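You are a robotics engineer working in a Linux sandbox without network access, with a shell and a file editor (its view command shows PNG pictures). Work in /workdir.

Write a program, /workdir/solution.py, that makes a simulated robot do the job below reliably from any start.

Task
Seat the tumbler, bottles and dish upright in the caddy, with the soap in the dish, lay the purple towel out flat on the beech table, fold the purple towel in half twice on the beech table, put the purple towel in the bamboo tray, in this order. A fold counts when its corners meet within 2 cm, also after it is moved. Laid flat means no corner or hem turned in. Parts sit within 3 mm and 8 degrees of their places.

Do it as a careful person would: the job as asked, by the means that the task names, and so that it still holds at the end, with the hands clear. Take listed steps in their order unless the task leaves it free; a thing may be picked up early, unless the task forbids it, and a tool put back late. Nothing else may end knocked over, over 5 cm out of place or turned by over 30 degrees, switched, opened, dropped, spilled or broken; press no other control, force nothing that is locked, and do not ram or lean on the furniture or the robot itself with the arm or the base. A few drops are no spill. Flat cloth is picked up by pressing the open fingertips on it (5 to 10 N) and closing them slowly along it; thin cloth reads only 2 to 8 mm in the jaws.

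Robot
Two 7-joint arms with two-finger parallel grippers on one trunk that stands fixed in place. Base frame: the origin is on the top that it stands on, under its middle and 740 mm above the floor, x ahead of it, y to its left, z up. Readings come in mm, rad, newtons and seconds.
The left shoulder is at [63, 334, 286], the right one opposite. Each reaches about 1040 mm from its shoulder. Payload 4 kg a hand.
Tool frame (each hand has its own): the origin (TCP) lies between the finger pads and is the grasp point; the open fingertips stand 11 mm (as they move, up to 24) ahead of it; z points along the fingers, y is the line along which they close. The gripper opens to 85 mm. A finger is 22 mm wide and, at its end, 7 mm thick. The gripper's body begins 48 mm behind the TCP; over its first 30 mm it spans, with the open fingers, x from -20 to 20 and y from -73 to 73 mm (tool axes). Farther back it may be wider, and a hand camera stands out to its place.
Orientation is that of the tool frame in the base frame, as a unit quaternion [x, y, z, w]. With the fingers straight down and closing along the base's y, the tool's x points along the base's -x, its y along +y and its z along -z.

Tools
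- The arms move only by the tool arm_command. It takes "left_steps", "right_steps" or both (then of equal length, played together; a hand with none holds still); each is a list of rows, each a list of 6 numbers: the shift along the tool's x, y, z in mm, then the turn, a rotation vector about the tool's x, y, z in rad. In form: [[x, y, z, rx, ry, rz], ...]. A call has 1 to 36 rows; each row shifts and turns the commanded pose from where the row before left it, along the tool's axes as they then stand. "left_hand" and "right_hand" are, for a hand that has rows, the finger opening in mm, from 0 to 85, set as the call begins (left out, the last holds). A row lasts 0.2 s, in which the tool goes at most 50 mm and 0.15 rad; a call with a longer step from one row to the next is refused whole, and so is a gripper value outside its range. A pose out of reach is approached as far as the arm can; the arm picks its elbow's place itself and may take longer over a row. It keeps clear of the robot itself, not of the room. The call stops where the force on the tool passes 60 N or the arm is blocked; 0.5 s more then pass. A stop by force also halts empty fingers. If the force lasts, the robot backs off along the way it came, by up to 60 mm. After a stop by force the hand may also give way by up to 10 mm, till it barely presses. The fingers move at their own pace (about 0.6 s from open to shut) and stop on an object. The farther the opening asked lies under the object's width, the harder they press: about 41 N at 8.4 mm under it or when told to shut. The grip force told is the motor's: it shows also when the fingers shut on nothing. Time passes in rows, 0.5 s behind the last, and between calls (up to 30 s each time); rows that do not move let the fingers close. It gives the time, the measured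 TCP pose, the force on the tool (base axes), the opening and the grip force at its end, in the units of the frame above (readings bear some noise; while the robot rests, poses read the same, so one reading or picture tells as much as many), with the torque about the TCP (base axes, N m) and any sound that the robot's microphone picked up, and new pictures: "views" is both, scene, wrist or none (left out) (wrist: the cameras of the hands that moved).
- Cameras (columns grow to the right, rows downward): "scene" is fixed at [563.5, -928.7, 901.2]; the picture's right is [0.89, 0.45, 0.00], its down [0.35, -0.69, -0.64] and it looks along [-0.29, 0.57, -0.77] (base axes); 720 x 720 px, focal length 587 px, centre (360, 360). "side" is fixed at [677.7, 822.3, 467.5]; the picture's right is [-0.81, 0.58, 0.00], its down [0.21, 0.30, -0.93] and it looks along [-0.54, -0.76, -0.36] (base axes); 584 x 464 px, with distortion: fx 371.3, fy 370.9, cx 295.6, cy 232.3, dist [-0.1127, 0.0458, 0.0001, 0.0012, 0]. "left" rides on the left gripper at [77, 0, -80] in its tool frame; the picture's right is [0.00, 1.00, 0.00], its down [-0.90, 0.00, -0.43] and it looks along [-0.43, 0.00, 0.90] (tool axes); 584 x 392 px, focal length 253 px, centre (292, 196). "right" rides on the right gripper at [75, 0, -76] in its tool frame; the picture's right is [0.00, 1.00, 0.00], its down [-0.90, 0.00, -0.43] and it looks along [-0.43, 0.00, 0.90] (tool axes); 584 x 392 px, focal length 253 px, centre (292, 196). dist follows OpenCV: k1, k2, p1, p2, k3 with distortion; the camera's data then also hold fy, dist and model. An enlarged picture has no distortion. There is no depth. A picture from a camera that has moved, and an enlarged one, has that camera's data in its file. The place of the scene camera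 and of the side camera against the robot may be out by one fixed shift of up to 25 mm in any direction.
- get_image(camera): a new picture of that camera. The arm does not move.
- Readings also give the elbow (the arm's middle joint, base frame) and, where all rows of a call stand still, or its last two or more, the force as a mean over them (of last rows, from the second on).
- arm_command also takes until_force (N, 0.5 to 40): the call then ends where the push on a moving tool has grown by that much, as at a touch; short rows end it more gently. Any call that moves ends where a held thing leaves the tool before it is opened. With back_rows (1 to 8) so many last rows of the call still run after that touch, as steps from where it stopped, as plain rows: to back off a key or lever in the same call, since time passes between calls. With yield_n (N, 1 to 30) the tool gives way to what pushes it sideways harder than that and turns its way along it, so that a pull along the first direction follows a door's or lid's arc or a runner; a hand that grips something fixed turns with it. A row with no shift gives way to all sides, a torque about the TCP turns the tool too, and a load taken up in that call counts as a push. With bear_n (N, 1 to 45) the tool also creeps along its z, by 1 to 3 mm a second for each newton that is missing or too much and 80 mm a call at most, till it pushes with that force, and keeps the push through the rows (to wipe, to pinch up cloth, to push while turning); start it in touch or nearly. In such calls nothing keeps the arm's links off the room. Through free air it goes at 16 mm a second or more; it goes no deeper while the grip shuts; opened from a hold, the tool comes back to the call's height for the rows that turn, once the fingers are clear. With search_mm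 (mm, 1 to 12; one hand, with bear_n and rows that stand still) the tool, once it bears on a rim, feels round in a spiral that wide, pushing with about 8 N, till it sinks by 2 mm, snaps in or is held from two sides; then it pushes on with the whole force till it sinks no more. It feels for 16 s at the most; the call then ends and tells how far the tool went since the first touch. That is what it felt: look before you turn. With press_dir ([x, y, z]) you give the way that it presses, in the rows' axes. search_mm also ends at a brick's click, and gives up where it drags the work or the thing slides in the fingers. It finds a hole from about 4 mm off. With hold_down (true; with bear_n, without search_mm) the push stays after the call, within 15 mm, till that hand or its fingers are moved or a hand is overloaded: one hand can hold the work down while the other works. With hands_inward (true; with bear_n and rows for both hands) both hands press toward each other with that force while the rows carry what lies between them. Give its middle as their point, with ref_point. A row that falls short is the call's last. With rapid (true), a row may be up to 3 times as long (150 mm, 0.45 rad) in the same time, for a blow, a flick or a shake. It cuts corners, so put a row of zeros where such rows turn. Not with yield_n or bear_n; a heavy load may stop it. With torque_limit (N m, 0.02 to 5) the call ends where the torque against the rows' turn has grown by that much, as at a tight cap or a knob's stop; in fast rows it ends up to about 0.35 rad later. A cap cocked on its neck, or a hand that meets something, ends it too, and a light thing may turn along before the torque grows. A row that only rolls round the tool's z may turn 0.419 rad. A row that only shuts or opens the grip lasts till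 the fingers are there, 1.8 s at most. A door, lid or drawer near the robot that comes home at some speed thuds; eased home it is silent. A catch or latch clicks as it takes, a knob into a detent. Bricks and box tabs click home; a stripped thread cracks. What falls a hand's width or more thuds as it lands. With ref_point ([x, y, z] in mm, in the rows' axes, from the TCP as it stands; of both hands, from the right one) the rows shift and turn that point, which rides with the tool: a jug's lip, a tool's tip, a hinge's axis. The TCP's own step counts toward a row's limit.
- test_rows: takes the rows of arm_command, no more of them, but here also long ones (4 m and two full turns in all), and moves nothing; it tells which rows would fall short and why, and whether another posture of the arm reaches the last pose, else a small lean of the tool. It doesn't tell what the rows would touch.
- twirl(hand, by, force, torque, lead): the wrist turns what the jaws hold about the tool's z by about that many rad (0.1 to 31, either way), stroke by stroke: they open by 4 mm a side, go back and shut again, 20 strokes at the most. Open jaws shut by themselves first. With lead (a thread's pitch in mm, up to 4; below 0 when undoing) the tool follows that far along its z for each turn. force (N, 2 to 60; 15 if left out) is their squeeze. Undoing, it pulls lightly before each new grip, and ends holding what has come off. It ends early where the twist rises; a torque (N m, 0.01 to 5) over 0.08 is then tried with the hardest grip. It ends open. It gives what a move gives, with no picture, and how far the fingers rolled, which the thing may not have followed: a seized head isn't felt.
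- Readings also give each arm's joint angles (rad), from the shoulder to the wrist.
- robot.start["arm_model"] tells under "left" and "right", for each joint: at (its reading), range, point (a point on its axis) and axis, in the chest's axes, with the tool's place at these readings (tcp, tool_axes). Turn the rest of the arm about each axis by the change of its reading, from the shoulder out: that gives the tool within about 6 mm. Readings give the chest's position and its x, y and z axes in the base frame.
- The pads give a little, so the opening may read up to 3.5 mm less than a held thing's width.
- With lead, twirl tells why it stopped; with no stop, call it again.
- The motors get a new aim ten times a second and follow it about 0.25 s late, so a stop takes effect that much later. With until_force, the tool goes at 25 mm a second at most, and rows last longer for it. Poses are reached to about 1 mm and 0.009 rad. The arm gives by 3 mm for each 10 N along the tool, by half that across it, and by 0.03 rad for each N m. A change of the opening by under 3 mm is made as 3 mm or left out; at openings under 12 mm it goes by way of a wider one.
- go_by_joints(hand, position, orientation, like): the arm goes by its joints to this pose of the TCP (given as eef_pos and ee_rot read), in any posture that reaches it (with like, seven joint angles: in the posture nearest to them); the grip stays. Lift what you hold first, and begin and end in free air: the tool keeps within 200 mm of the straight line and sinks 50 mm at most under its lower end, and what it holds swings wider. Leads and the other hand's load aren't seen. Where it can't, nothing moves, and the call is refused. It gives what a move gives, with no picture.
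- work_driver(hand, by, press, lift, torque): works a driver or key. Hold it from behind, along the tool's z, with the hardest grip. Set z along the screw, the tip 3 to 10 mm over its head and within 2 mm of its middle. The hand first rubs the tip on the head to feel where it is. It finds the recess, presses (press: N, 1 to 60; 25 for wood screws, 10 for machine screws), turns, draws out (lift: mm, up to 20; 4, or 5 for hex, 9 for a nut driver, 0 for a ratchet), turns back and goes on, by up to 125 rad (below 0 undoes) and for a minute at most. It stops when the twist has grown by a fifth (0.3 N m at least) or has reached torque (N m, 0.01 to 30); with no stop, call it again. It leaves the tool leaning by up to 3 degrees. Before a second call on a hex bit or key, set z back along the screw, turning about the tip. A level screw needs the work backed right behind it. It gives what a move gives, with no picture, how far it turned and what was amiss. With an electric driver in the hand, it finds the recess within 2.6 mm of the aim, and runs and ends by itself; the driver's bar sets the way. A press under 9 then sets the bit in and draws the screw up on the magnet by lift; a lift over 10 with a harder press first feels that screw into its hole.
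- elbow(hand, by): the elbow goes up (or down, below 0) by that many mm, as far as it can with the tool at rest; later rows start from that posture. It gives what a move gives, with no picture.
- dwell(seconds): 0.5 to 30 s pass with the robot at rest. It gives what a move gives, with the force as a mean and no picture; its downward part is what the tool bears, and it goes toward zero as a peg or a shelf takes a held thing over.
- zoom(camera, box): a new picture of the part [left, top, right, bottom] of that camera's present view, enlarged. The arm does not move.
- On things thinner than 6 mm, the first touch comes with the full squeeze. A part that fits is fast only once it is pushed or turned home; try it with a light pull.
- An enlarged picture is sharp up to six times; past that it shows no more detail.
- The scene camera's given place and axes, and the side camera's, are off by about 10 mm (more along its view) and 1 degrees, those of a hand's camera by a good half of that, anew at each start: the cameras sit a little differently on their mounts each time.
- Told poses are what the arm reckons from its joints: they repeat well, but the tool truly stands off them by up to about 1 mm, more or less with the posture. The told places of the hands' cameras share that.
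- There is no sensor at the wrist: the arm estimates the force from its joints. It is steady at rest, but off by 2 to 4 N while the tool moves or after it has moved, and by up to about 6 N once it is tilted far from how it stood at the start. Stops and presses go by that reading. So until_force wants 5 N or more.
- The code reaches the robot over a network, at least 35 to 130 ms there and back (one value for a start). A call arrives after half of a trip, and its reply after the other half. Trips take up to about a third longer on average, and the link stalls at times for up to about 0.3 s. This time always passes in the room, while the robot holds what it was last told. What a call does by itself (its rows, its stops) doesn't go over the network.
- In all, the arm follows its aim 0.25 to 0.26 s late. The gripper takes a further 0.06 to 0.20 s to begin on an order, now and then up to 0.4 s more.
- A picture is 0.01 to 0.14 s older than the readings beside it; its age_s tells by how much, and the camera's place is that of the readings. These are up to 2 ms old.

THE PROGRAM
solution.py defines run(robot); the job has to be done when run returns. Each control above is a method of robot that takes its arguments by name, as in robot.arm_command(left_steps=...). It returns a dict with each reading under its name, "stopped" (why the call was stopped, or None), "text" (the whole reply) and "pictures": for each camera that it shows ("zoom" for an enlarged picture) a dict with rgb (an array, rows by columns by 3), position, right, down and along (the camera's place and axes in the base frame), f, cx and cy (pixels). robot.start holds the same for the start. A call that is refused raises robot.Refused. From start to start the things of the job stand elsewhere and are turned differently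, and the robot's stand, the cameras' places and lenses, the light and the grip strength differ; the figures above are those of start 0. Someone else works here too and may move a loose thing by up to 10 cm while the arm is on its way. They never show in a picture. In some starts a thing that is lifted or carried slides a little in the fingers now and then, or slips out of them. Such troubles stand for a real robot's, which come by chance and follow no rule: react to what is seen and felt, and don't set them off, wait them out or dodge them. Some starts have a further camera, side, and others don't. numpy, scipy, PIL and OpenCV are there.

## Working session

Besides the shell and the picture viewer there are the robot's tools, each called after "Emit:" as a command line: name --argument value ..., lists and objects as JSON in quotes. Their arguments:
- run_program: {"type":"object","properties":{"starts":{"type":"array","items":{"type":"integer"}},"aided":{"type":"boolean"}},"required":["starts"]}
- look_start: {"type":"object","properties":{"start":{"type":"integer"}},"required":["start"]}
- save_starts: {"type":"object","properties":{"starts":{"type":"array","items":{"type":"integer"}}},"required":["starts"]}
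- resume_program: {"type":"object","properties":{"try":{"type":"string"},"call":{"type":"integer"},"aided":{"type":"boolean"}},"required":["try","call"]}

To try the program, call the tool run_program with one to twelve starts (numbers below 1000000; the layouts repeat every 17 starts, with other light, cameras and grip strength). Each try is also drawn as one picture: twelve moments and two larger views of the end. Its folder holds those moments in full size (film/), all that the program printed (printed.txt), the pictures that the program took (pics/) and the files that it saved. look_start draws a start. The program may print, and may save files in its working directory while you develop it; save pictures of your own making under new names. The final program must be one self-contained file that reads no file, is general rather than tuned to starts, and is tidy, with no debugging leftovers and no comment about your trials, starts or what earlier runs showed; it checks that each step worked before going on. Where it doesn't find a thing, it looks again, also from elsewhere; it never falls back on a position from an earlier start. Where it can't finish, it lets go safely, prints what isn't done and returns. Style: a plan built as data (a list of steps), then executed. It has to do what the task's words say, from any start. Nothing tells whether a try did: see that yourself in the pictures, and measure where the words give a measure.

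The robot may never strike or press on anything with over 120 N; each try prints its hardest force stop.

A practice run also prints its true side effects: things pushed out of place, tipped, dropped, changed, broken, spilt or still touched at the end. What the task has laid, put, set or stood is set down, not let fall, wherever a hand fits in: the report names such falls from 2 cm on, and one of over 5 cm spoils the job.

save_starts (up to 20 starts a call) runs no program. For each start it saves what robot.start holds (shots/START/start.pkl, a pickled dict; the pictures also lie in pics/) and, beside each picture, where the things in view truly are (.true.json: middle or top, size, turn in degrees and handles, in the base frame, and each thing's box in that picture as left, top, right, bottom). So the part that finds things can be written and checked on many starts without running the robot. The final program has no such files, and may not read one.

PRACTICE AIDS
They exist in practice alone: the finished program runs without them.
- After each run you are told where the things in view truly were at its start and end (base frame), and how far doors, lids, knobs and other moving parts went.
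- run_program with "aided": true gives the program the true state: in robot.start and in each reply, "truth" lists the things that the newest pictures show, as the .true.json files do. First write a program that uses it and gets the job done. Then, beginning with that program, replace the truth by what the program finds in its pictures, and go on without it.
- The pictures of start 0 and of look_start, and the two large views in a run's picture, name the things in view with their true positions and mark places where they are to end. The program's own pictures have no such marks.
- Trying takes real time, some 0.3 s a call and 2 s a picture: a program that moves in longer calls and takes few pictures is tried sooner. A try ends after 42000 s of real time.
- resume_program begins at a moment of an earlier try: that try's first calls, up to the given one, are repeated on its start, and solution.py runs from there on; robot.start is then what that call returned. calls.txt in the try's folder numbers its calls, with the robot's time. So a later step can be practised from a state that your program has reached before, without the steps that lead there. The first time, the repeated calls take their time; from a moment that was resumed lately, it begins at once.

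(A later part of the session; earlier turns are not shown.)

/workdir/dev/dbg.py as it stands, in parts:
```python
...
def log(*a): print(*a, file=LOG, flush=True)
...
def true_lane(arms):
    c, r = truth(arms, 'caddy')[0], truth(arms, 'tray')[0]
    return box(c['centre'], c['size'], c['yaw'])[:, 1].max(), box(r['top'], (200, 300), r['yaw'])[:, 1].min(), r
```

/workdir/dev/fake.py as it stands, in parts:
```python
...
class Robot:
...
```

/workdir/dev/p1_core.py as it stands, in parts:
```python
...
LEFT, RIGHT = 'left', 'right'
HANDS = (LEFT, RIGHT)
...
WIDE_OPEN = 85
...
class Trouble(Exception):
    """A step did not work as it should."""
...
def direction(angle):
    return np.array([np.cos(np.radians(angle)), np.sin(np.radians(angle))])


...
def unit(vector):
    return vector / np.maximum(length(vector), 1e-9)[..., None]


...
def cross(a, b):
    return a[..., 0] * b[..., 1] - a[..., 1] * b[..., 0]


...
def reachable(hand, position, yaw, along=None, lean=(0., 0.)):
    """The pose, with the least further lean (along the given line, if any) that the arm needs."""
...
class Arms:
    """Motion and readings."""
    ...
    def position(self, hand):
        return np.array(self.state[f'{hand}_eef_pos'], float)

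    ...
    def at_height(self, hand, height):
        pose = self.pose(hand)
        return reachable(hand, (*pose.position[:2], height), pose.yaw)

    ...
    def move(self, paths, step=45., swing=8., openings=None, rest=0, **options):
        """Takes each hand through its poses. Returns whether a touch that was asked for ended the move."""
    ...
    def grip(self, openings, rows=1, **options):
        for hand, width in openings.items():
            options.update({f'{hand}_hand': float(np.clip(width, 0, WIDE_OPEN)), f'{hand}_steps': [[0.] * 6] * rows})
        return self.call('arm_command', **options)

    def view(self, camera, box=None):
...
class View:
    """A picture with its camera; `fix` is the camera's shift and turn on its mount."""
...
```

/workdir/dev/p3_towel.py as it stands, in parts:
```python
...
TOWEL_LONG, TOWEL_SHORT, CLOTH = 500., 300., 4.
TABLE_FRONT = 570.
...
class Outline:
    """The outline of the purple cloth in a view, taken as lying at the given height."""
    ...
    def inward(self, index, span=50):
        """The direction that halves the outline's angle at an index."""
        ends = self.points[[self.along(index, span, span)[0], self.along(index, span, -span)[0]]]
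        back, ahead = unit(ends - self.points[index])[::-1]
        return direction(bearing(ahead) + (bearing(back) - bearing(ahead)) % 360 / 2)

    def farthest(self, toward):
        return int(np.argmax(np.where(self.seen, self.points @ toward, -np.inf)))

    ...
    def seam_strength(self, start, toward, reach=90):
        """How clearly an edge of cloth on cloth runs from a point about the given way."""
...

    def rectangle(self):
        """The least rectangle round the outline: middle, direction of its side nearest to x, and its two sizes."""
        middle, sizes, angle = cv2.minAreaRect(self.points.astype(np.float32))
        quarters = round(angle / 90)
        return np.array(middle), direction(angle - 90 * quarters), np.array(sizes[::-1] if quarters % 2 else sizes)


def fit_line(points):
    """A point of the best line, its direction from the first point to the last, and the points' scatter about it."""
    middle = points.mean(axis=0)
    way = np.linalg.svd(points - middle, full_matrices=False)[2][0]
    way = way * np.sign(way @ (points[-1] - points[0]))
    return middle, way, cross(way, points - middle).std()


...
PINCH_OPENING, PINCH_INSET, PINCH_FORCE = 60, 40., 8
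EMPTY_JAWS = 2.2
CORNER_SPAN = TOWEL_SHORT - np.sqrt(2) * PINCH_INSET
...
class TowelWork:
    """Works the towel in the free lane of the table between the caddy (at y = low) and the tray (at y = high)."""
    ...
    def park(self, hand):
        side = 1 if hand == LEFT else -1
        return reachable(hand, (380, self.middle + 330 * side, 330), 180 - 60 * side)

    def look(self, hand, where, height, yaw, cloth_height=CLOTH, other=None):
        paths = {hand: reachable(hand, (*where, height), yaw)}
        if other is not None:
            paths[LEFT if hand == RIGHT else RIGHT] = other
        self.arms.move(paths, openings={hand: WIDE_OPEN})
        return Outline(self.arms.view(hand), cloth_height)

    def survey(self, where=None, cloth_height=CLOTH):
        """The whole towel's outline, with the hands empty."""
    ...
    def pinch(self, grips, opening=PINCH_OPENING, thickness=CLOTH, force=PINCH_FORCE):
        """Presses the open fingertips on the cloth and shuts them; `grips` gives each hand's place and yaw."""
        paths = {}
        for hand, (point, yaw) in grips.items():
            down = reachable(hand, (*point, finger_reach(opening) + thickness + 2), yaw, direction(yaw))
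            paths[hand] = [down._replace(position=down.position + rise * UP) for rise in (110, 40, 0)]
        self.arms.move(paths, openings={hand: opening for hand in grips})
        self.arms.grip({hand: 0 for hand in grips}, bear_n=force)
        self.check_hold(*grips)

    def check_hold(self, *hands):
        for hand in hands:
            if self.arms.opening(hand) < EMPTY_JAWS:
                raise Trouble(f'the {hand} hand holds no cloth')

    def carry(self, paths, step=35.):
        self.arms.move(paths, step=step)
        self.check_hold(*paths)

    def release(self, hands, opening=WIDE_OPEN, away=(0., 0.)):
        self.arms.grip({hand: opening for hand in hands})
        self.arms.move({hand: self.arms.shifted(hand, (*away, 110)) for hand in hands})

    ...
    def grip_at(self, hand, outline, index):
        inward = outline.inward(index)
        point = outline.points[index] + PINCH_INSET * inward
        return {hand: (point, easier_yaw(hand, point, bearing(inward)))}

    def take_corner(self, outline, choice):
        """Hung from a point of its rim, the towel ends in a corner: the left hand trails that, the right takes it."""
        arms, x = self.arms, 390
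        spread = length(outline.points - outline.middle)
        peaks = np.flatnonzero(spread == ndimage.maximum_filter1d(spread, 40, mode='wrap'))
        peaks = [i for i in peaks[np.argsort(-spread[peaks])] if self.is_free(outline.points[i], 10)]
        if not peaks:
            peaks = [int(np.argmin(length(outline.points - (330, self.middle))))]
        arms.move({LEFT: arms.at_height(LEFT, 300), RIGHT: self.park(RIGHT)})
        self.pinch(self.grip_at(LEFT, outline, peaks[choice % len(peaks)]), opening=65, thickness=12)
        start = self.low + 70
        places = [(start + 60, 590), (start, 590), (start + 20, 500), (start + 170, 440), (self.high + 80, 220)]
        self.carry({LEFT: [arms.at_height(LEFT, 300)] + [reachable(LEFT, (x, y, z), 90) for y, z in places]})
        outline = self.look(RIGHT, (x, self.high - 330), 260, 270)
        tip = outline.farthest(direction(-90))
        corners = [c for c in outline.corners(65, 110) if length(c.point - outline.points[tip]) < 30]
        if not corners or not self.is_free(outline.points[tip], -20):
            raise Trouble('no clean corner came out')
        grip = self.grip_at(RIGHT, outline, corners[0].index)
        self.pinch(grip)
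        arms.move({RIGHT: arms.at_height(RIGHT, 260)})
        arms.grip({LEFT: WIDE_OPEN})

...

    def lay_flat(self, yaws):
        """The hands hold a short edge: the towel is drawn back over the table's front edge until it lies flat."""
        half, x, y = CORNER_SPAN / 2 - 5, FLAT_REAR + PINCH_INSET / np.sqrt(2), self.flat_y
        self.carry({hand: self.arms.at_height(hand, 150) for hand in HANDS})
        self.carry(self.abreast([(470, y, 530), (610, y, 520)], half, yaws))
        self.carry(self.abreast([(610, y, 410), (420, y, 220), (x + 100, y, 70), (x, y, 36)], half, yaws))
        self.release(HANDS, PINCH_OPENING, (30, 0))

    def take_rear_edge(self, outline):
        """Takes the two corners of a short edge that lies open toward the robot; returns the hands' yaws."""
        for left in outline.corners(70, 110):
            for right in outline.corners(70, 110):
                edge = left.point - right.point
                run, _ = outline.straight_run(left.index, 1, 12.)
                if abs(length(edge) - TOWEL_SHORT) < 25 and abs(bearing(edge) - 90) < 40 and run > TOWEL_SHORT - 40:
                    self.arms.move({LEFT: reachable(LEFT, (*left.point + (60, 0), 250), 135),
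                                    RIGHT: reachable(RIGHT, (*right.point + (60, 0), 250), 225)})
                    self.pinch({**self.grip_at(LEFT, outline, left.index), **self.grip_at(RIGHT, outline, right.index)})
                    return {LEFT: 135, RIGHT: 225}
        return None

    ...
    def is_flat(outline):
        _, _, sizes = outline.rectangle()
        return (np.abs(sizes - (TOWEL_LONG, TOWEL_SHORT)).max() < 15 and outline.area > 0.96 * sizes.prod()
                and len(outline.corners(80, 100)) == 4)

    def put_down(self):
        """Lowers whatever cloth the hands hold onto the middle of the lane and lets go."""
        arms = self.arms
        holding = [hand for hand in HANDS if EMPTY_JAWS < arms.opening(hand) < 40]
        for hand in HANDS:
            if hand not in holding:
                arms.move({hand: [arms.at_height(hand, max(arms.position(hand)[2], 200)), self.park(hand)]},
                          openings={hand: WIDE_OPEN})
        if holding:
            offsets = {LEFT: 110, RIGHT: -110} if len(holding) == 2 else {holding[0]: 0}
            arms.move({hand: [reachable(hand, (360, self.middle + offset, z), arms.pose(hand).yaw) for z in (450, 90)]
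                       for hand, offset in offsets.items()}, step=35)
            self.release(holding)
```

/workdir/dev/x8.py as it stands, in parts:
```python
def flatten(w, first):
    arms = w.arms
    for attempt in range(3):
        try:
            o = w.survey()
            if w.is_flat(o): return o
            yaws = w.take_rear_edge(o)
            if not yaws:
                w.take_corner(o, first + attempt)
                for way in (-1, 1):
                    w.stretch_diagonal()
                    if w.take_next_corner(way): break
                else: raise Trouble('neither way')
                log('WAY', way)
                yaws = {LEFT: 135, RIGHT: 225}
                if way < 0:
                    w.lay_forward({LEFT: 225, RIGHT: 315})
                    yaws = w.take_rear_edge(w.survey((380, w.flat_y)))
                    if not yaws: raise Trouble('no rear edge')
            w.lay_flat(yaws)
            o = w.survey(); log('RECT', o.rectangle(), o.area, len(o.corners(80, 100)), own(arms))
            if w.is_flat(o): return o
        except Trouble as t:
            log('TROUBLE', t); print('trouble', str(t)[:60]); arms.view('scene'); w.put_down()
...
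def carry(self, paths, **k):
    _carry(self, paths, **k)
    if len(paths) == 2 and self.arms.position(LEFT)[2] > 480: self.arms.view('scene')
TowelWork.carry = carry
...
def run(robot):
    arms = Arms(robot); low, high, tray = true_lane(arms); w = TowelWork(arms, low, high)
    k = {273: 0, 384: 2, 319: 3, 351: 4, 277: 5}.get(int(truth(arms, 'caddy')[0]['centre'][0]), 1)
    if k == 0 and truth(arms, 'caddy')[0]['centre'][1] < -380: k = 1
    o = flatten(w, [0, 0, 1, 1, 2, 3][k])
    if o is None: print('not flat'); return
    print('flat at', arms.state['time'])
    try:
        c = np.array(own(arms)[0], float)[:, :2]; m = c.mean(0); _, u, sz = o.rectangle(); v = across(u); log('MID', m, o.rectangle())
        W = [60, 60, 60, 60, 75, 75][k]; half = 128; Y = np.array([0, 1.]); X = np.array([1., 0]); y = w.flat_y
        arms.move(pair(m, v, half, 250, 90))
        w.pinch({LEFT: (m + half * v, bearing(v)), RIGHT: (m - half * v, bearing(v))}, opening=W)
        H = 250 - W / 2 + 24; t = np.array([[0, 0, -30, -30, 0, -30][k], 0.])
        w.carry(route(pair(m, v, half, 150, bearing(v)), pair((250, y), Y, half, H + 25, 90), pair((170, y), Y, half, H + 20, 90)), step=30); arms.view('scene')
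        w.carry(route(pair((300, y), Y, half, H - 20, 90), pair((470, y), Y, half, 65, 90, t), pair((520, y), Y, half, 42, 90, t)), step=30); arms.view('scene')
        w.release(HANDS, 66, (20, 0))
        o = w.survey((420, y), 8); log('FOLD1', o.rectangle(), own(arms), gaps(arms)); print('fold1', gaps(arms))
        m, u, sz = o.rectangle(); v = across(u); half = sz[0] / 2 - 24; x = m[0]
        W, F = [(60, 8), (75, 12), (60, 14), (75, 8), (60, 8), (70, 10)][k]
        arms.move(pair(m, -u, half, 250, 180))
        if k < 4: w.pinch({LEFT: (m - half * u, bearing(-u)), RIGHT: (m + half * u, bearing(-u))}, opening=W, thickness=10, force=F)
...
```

View /tmp/m.png

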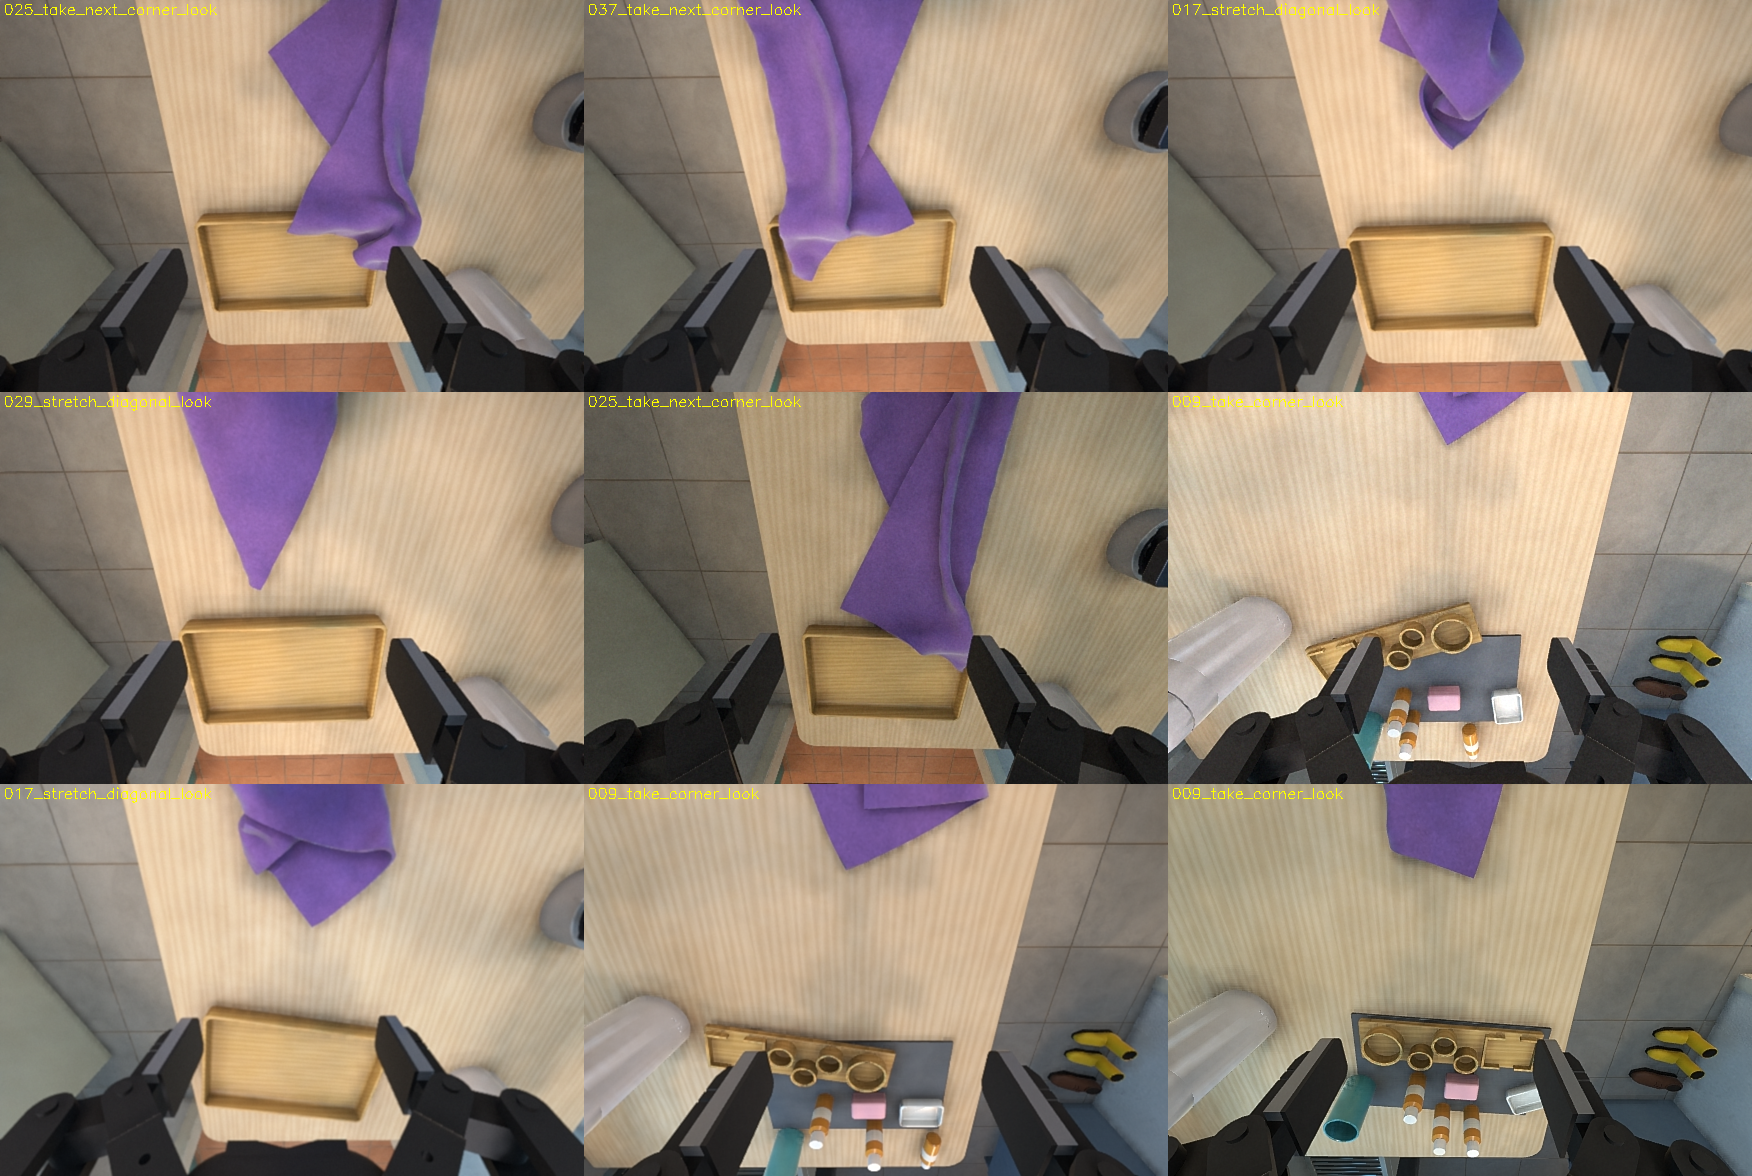

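```bash
cd /workdir
python - <<'E'
s=open('dev/p3_towel.py').read()
a=s.index("    def take_corner(self"); b=s.index("    def lay_flat(self")
s=s[:a]+'''    def pinch_point(self, hand, find, thickness=CLOTH):
        """Pinches at the outline's point that `find` looks for, and looks again if the jaws come up empty."""
        for force, opening in ((8, 60), (12, 68), (12, 75)):
            outline, index = find()
            self.pinch(self.grip_at(hand, outline, index), opening, thickness, force)
            if self.holds(hand):
                return
            self.release([hand])
        raise Trouble(f'the {hand} hand cannot pinch the cloth')

    def is_free(self, point, margin):
        return self.low + margin < point[1] < self.high - margin and 110 < point[0] < TABLE_FRONT - margin

    def take_rim(self, toward):
        """The left hand takes the heap where it reaches farthest the given way."""
        def find():
            outline = self.survey(cloth_height=3 * CLOTH)
            self.arms.move({RIGHT: self.park(RIGHT)})
            free = [self.is_free(p + PINCH_INSET * unit(outline.middle - p), 45) for p in outline.points]
            return outline, int(np.argmax(outline.points @ direction(toward) + 1000. * np.array(free)))
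        self.pinch_point(LEFT, find, 3 * CLOTH)

    def take_corner(self):
        """A hanging towel ends in a corner: the left hand trails that onto the table and the right takes it."""
        arms, x, start = self.arms, 390, self.low + 70
        places = [(start + 60, 580), (start, 580), (start + 20, 490), (start + 150, 430), (self.high + 50, 200)]
        self.carry({LEFT: [arms.at_height(LEFT, 300)] + [reachable(LEFT, (x, y, z), 90) for y, z in places]})

        def find():
            outline = self.look(RIGHT, (x, self.high - 270), 280, 180)
            tip = outline.points[outline.farthest(direction(-90))]
            corners = [c for c in outline.corners(65, 110) if c.point[1] < tip[1] + 40 and self.is_free(c.point, 10)]
            if not corners:
                raise Trouble('no clean corner came out')
            return outline, min(corners, key=lambda c: c.point[1]).index
        self.pinch_point(RIGHT, find)
        self.carry({RIGHT: arms.at_height(RIGHT, 260)})
        arms.grip({LEFT: WIDE_OPEN})

    def take_opposite_corner(self):
        """The right hand holds a corner and trails the opposite one onto the table; the left takes that."""
        arms, x, start = self.arms, 390, self.high - 90
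        arms.move({LEFT: self.park(LEFT), RIGHT: reachable(RIGHT, (x, self.middle, 480), 270)}, step=35)
        places = [(start, 620), (start, 550), (start - 130, 490), (self.low + 20, 270)]
        self.carry({RIGHT: [reachable(RIGHT, (x, y, z), 270) for y, z in places]})

        def find():
            outline = self.look(LEFT, (x, self.low + 350), 280, 180)
            tip = outline.farthest(direction(90))
            if outline.points[tip][1] - arms.position(RIGHT)[1] < 200:
                raise Trouble('the towel hangs too short to be held by a corner')
            return outline, tip
        self.pinch_point(LEFT, find, 2 * CLOTH)
        self.carry({LEFT: arms.at_height(LEFT, 130)})

    def take_next_corner(self):
        """Lays the two corners that hang from the diagonal down, and takes the upper one with the left hand.

        Returns the length of the edge that the hands then hold.
        """
        arms, slant, span = self.arms, 18, 468
        ahead, diagonal = direction(slant), direction(slant + 90)
        end = np.array([550, self.low + 70])
        places = [(end - back * ahead, z) for back, z in ((200, 370), (290, 350), (280, 295), (150, 240), (0, 95))]
        self.carry({RIGHT: [reachable(RIGHT, (*p, z), 270 + slant) for p, z in places],
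                    LEFT: [reachable(LEFT, (*(p + span * diagonal), z), 90 + slant) for p, z in places]})
        self.release([LEFT])
        edge = []

        def find():
            outline = self.look(LEFT, end + span / 2 * diagonal - 140 * ahead, 300, 180 + slant)
            best, clearest = None, 0.01
            for ear in outline.corners(65, 115):
                along, back = (ear.point - end) @ diagonal, (end - ear.point) @ ahead
                if back > 90 and 30 < along < span and self.is_free(ear.point, 5):
                    near = along < span / 2
                    clearness = outline.overlap(ear.index, -1 if near else 1)
                    if clearness > clearest:
                        best, clearest, edge[:] = ear, clearness, [TOWEL_SHORT if near else TOWEL_LONG]
            if best is None:
                raise Trouble('no free corner lies next to the held one')
            return outline, best.index
        self.pinch_point(LEFT, find)
        return edge[0]

    def lay_sideways(self):
        """The hands hold a long edge: the towel is laid out along x, a little over the table's front edge."""
        half = (TOWEL_LONG - np.sqrt(2) * PINCH_INSET) / 2 - 8
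        start, stop = max(self.low + 70, -230), min(self.high - 50, 100)
        self.carry({hand: self.arms.at_height(hand, 200) for hand in HANDS})
        places = [(self.middle + 30, 450, 100), (self.middle + 30, 450, 50), (-60, 430, 0), (start, 330, 0),
                  (start + 110, 260, 0), (stop - 50, 70, 0), (stop, 38, 0)]
        self.carry({hand: [reachable(hand, (*((390, y) + side * half * direction(line)), z), line + yaw)
                           for y, z, line in places] for hand, side, yaw in ((LEFT, 1, 40), (RIGHT, -1, 140))})
        self.release(HANDS, PINCH_OPENING, (0, -20))

'''+s[b:]
s=s.replace('''        self.arms.grip({hand: 0 for hand in grips}, bear_n=force)
        self.check_hold(*grips)

    def check_hold(self, *hands):
        for hand in hands:
            if self.arms.opening(hand) < EMPTY_JAWS:''','''        self.arms.grip({hand: 0 for hand in grips}, bear_n=force)

    def holds(self, hand):
        return EMPTY_JAWS < self.arms.opening(hand) < 45

    def check_hold(self, *hands):
        for hand in hands:
            if not self.holds(hand):''')
s=s.replace("holding = [hand for hand in HANDS if EMPTY_JAWS < arms.opening(hand) < 40]","holding = [hand for hand in HANDS if self.holds(hand)]")
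s=s.replace("EMPTY_JAWS = 2.2","EMPTY_JAWS = 2.5")
s=s.replace('''    def lay_flat(self, yaws):''','''    def lay_flat(self):''').replace('''        self.carry({hand: self.arms.at_height(hand, 150) for hand in HANDS})
''','''        yaws = {LEFT: 135, RIGHT: 225}
        self.carry({hand: self.arms.at_height(hand, 150) for hand in HANDS})
''')
s=s.replace("toward the robot; returns the hands' yaws.","toward the robot, if there is one.").replace("                    return {LEFT: 135, RIGHT: 225}\n        return None","                    self.check_hold(*HANDS)\n                    return True\n        return False")
s=s.replace('''    def rectangle(self):''','''    def overlap(self, index, way):
        """Follows a corner's edge to where it meets other cloth: positive if it goes on over that, negative if under."""
        rim = self.along(index, 50, way * 260)
        before, after = (self.points[(rim + way * k) % len(self.points)] - self.points[rim] for k in (-10, 10))
        hollow = -way * cross(unit(-before), unit(after)) * self.seen[rim]
        if hollow.max() < 0.4:
            return 0.
        first = np.argmax(hollow > 0.4)
        notch = rim[first + np.argmax(hollow[first:first + 15])]
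        own, other = (self.seam_strength(self.points[notch], -fit_line(self.points[self.along(notch, 6, reach)])[1])
                      for reach in (-way * 44, way * 44))
        return own - other

    def rectangle(self):''')
open('dev/p3_towel.py','w').write(s)
s=open('dev/x8.py').read()
a=s.index('def flatten'); b=s.index('_ss =')
s='''def flatten(w):
    arms = w.arms
    for attempt in range(2):
        try:
            o = w.survey()
            if w.is_flat(o): return o
            if not w.take_rear_edge(o):
                w.take_rim(TOWARD + 137 * attempt); w.take_corner()
                for again in (True, False):
                    try:
                        w.take_opposite_corner(); edge = w.take_next_corner(); break
                    except Trouble as t:
                        log('TROUBLE', t); print('trouble', str(t)[:60])
                        if not (again and w.holds(RIGHT)) or w.holds(LEFT): raise
                log('EDGE', edge); print('edge', edge)
                if edge == TOWEL_LONG:
                    w.lay_sideways()
                    if not w.take_rear_edge(w.survey((380, w.flat_y))): raise Trouble('no rear edge')
            w.lay_flat()
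            o = w.survey(); log('RECT', o.rectangle(), o.area, len(o.corners(80, 100)), own(arms))
            if w.is_flat(o): return o
        except Trouble as t:
            log('TROUBLE', t); print('trouble', str(t)[:60]); arms.view('scene'); w.put_down()
'''+s[b:]
s=s.replace("    o = flatten(w, [0, 0, 1, 1, 2, 3][k])","    global TOWARD; TOWARD = [180, 200, 220, 180, 200, 220][k]\n    o = flatten(w)")
s=s.replace("self.arms.position(LEFT)[2] > 480","self.arms.position(LEFT)[2] > 400")
s=s.replace("        H = 250 - W / 2 + 24;","        w.check_hold(*HANDS); H = 250 - W / 2 + 24;")
open('dev/x9.py','w').write(s)
E
cat dev/p1_core.py dev/p3_towel.py dev/dbg.py dev/x9.py > solution.py
cd /tmp/dry; python - <<'E'
import sys,glob; sys.path.insert(0,'/workdir/dev'); from fake import Robot
exec(open('/workdir/solution.py').read())
for f in sorted(glob.glob('/workdir/runs/008_start*/*next_corner_look.pkl')):
    p=pickle.load(open(f,'rb')); v=View(p,Rotation.from_quat(p['last']['left_ee_rot']).as_matrix(),np.zeros(6)); o=Outline(v)
    print(f[14:],[(c.point.round(),round(c.angle),round(o.overlap(c.index,1),3),round(o.overlap(c.index,-1),3)) for c in o.corners(65,115)])
for f in sorted(glob.glob('/workdir/runs/008_start*/002*.pkl')):
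    p=pickle.load(open(f,'rb')); v=View(p,Rotation.from_quat(p['last']['right_ee_rot']).as_matrix(),np.zeros(6)); o=Outline(v,12)
    print([(o.points[i]+40*o.inward(i)).round() for a in (180,200,220) for i in [np.argmax(o.points@direction(a))]])
own=lambda a:([[60,-220,0],[560,-220,0],[560,80,0],[60,80,0]],1)
for k in (0,4,11,13):
    r=Robot(k); arms=Arms(r); low,high,tray=true_lane(arms); w=TowelWork(arms,low,high)
    o=w.survey()
    y=w.take_rear_edge(o); w.lay_flat()
    for f in (lambda:w.take_rim(180),w.take_corner,w.take_opposite_corner,w.take_next_corner,lambda:arms.grip({LEFT:0,RIGHT:0}),w.lay_sideways,w.put_down):
        try: f()
        except Trouble as t: print(k,t)
E
```

```text
008_start2/025_take_next_corner_look.pkl [(array([462., 117.]), 90, 0.0, np.float32(0.096))]
008_start3/025_take_next_corner_look.pkl [(array([430., -82.]), 91, np.float32(-0.083), 0.0), (array([408., 201.]), 69, np.float32(0.012), np.float32(0.083))]
008_start3/037_take_next_corner_look.pkl [(array([309., 178.]), 88, np.float32(0.007), np.float32(0.001))]
[array([ 229., -152.]), array([ 230., -164.]), array([ 230., -165.])]
[array([ 214., -152.]), array([ 217., -170.]), array([ 217., -170.])]
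[array([ 211., -149.]), array([ 214., -165.]), array([ 213., -166.])]
[array([ 224., -156.]), array([ 227., -172.]), array([ 227., -173.])]
[array([ 219., -246.]), array([ 224., -264.]), array([ 227., -271.])]
[array([ 222., -150.]), array([ 224., -164.]), array([ 223., -164.])]
0 no clean corner came out
0 the right hand holds no cloth
0 the right hand holds no cloth
4 no clean corner came out
4 the right hand holds no cloth
4 the right hand holds no cloth
11 no clean corner came out
11 the right hand holds no cloth
11 the right hand holds no cloth
13 no clean corner came out
13 the right hand holds no cloth
13 the right hand holds no cloth
```

```bash
cd /tmp/dry; python - <<'E'
import sys,glob; sys.path.insert(0,'/workdir/dev'); from fake import Robot
exec(open('/workdir/solution.py').read())
own=lambda a:([[60,-220,0],[560,-220,0],[560,80,0],[60,80,0]],1)
for k in (0,4,11,13):
    r=Robot(k); arms=Arms(r); low,high,tray=true_lane(arms); w=TowelWork(arms,low,high)
    o=w.survey()
    for f in (lambda:w.take_rim(180),w.take_corner,lambda:arms.grip({LEFT:0,RIGHT:0}),w.take_opposite_corner,w.take_next_corner,lambda:arms.grip({LEFT:0,RIGHT:0}),w.lay_sideways,lambda:w.take_rear_edge(w.survey()),w.lay_flat,w.put_down):
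        try: f()
        except Trouble as t: print(k,t)
E
tail -32 log.txt | cut -c1-110 | head -24
```

```text
0 no clean corner came out
0 no free corner lies next to the held one
4 no clean corner came out
4 no free corner lies next to the held one
11 no clean corner came out
11 no free corner lies next to the held one
13 no clean corner came out
13 no free corner lies next to the held one
147_<module> t9 L[390, 235, 200]w5.0F0 R[390, -85, 280]w5.0F0 ([[60,-220,0],[560,-220,0],[560,80,0],[60,80,0]]
148_<module>_take_opposite_corner t10 L[380, 234, 330]w5.0F0 R[390, -96, 480]w5.0F0 ([[60,-220,0],[560,-220,0]
149_<module>_take_opposite_corner t11 R[390, -358, 270]w5.0F0 ([[60,-220,0],[560,-220,0],[560,80,0],[60,80,0]]
150_find_look t12 L[390, -28, 280]w85.0F0 ([[60,-220,0],[560,-220,0],[560,80,0],[60,80,0]],1)  
151_find_look PIC left
152_pinch_point_pinch t13 L[243, 39, 29]w60.0F0 ([[60,-220,0],[560,-220,0],[560,80,0],[60,80,0]],1)  
153_pinch_point_pinch t14 L[243, 39, 29]w5.0F0 ([[60,-220,0],[560,-220,0],[560,80,0],[60,80,0]],1)  
154_<module>_take_opposite_corner t15 L[243, 39, 130]w5.0F0 ([[60,-220,0],[560,-220,0],[560,80,0],[60,80,0]],1
155_<module>_take_next_corner t16 L[405, 137, 95]w5.0F0 R[550, -308, 95]w5.0F0 ([[60,-220,0],[560,-220,0],[560
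156_take_next_corner_release t17 L[405, 137, 95]w85.0F0 ([[60,-220,0],[560,-220,0],[560,80,0],[60,80,0]],1)  
157_take_next_corner_release t18 L[405, 137, 205]w85.0F0 ([[60,-220,0],[560,-220,0],[560,80,0],[60,80,0]],1)  
158_find_look t19 L[345, -129, 300]w85.0F0 ([[60,-220,0],[560,-220,0],[560,80,0],[60,80,0]],1)  
159_find_look PIC left
160_<module> t20 L[345, -129, 300]w5.0F0 R[550, -308, 95]w5.0F0 ([[60,-220,0],[560,-220,0],[560,80,0],[60,80,0
161_<module>_lay_sideways t21 L[345, -129, 200]w5.0F0 R[550, -308, 200]w5.0F0 ([[60,-220,0],[560,-220,0],[560,
162_<module>_lay_sideways t22 L[604, -99, 236]w5.0F0 R[176, -99, 236]w5.0F0 ([[60,-220,0],[560,-220,0],[560,80
163_<module>_lay_sideways t23 L[604, 100, 38]w5.0F0 R[176, 100, 38]w5.0F0 ([[60,-220,0],[560,-220,0],[560,80,0
164_lay_sideways_release t24 L[604, 100, 38]w60.0F0 R[176, 100, 38]w60.0F0 ([[60,-220,0],[560,-220,0],[560,80,
165_lay_sideways_release t25 L[604, 80, 148]w60.0F0 R[176, 80, 148]w60.0F0 ([[60,-220,0],[560,-220,0],[560,80,
166_survey_look t26 L[380, 234, 330]w60.0F0 R[320, -70, 340]w85.0F0 ([[60,-220,0],[560,-220,0],[560,80,0],[60,
167_survey_look PIC right
168_<module>_take_rear_edge t27 L[123, 79, 250]w60.0F0 R[123, -218, 250]w85.0F0 ([[60,-220,0],[560,-220,0],[56
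169_take_rear_edge_pinch t28 L[92, 49, 25]w60.0F0 R[92, -188, 25]w60.0F0 ([[60,-220,0],[560,-220,0],[560,80,0]
170_take_rear_edge_pinch t29 L[92, 49, 25]w5.0F0 R[92, -188, 25]w5.0F0 ([[60,-220,0],[560,-220,0],[560,80,0],[
```

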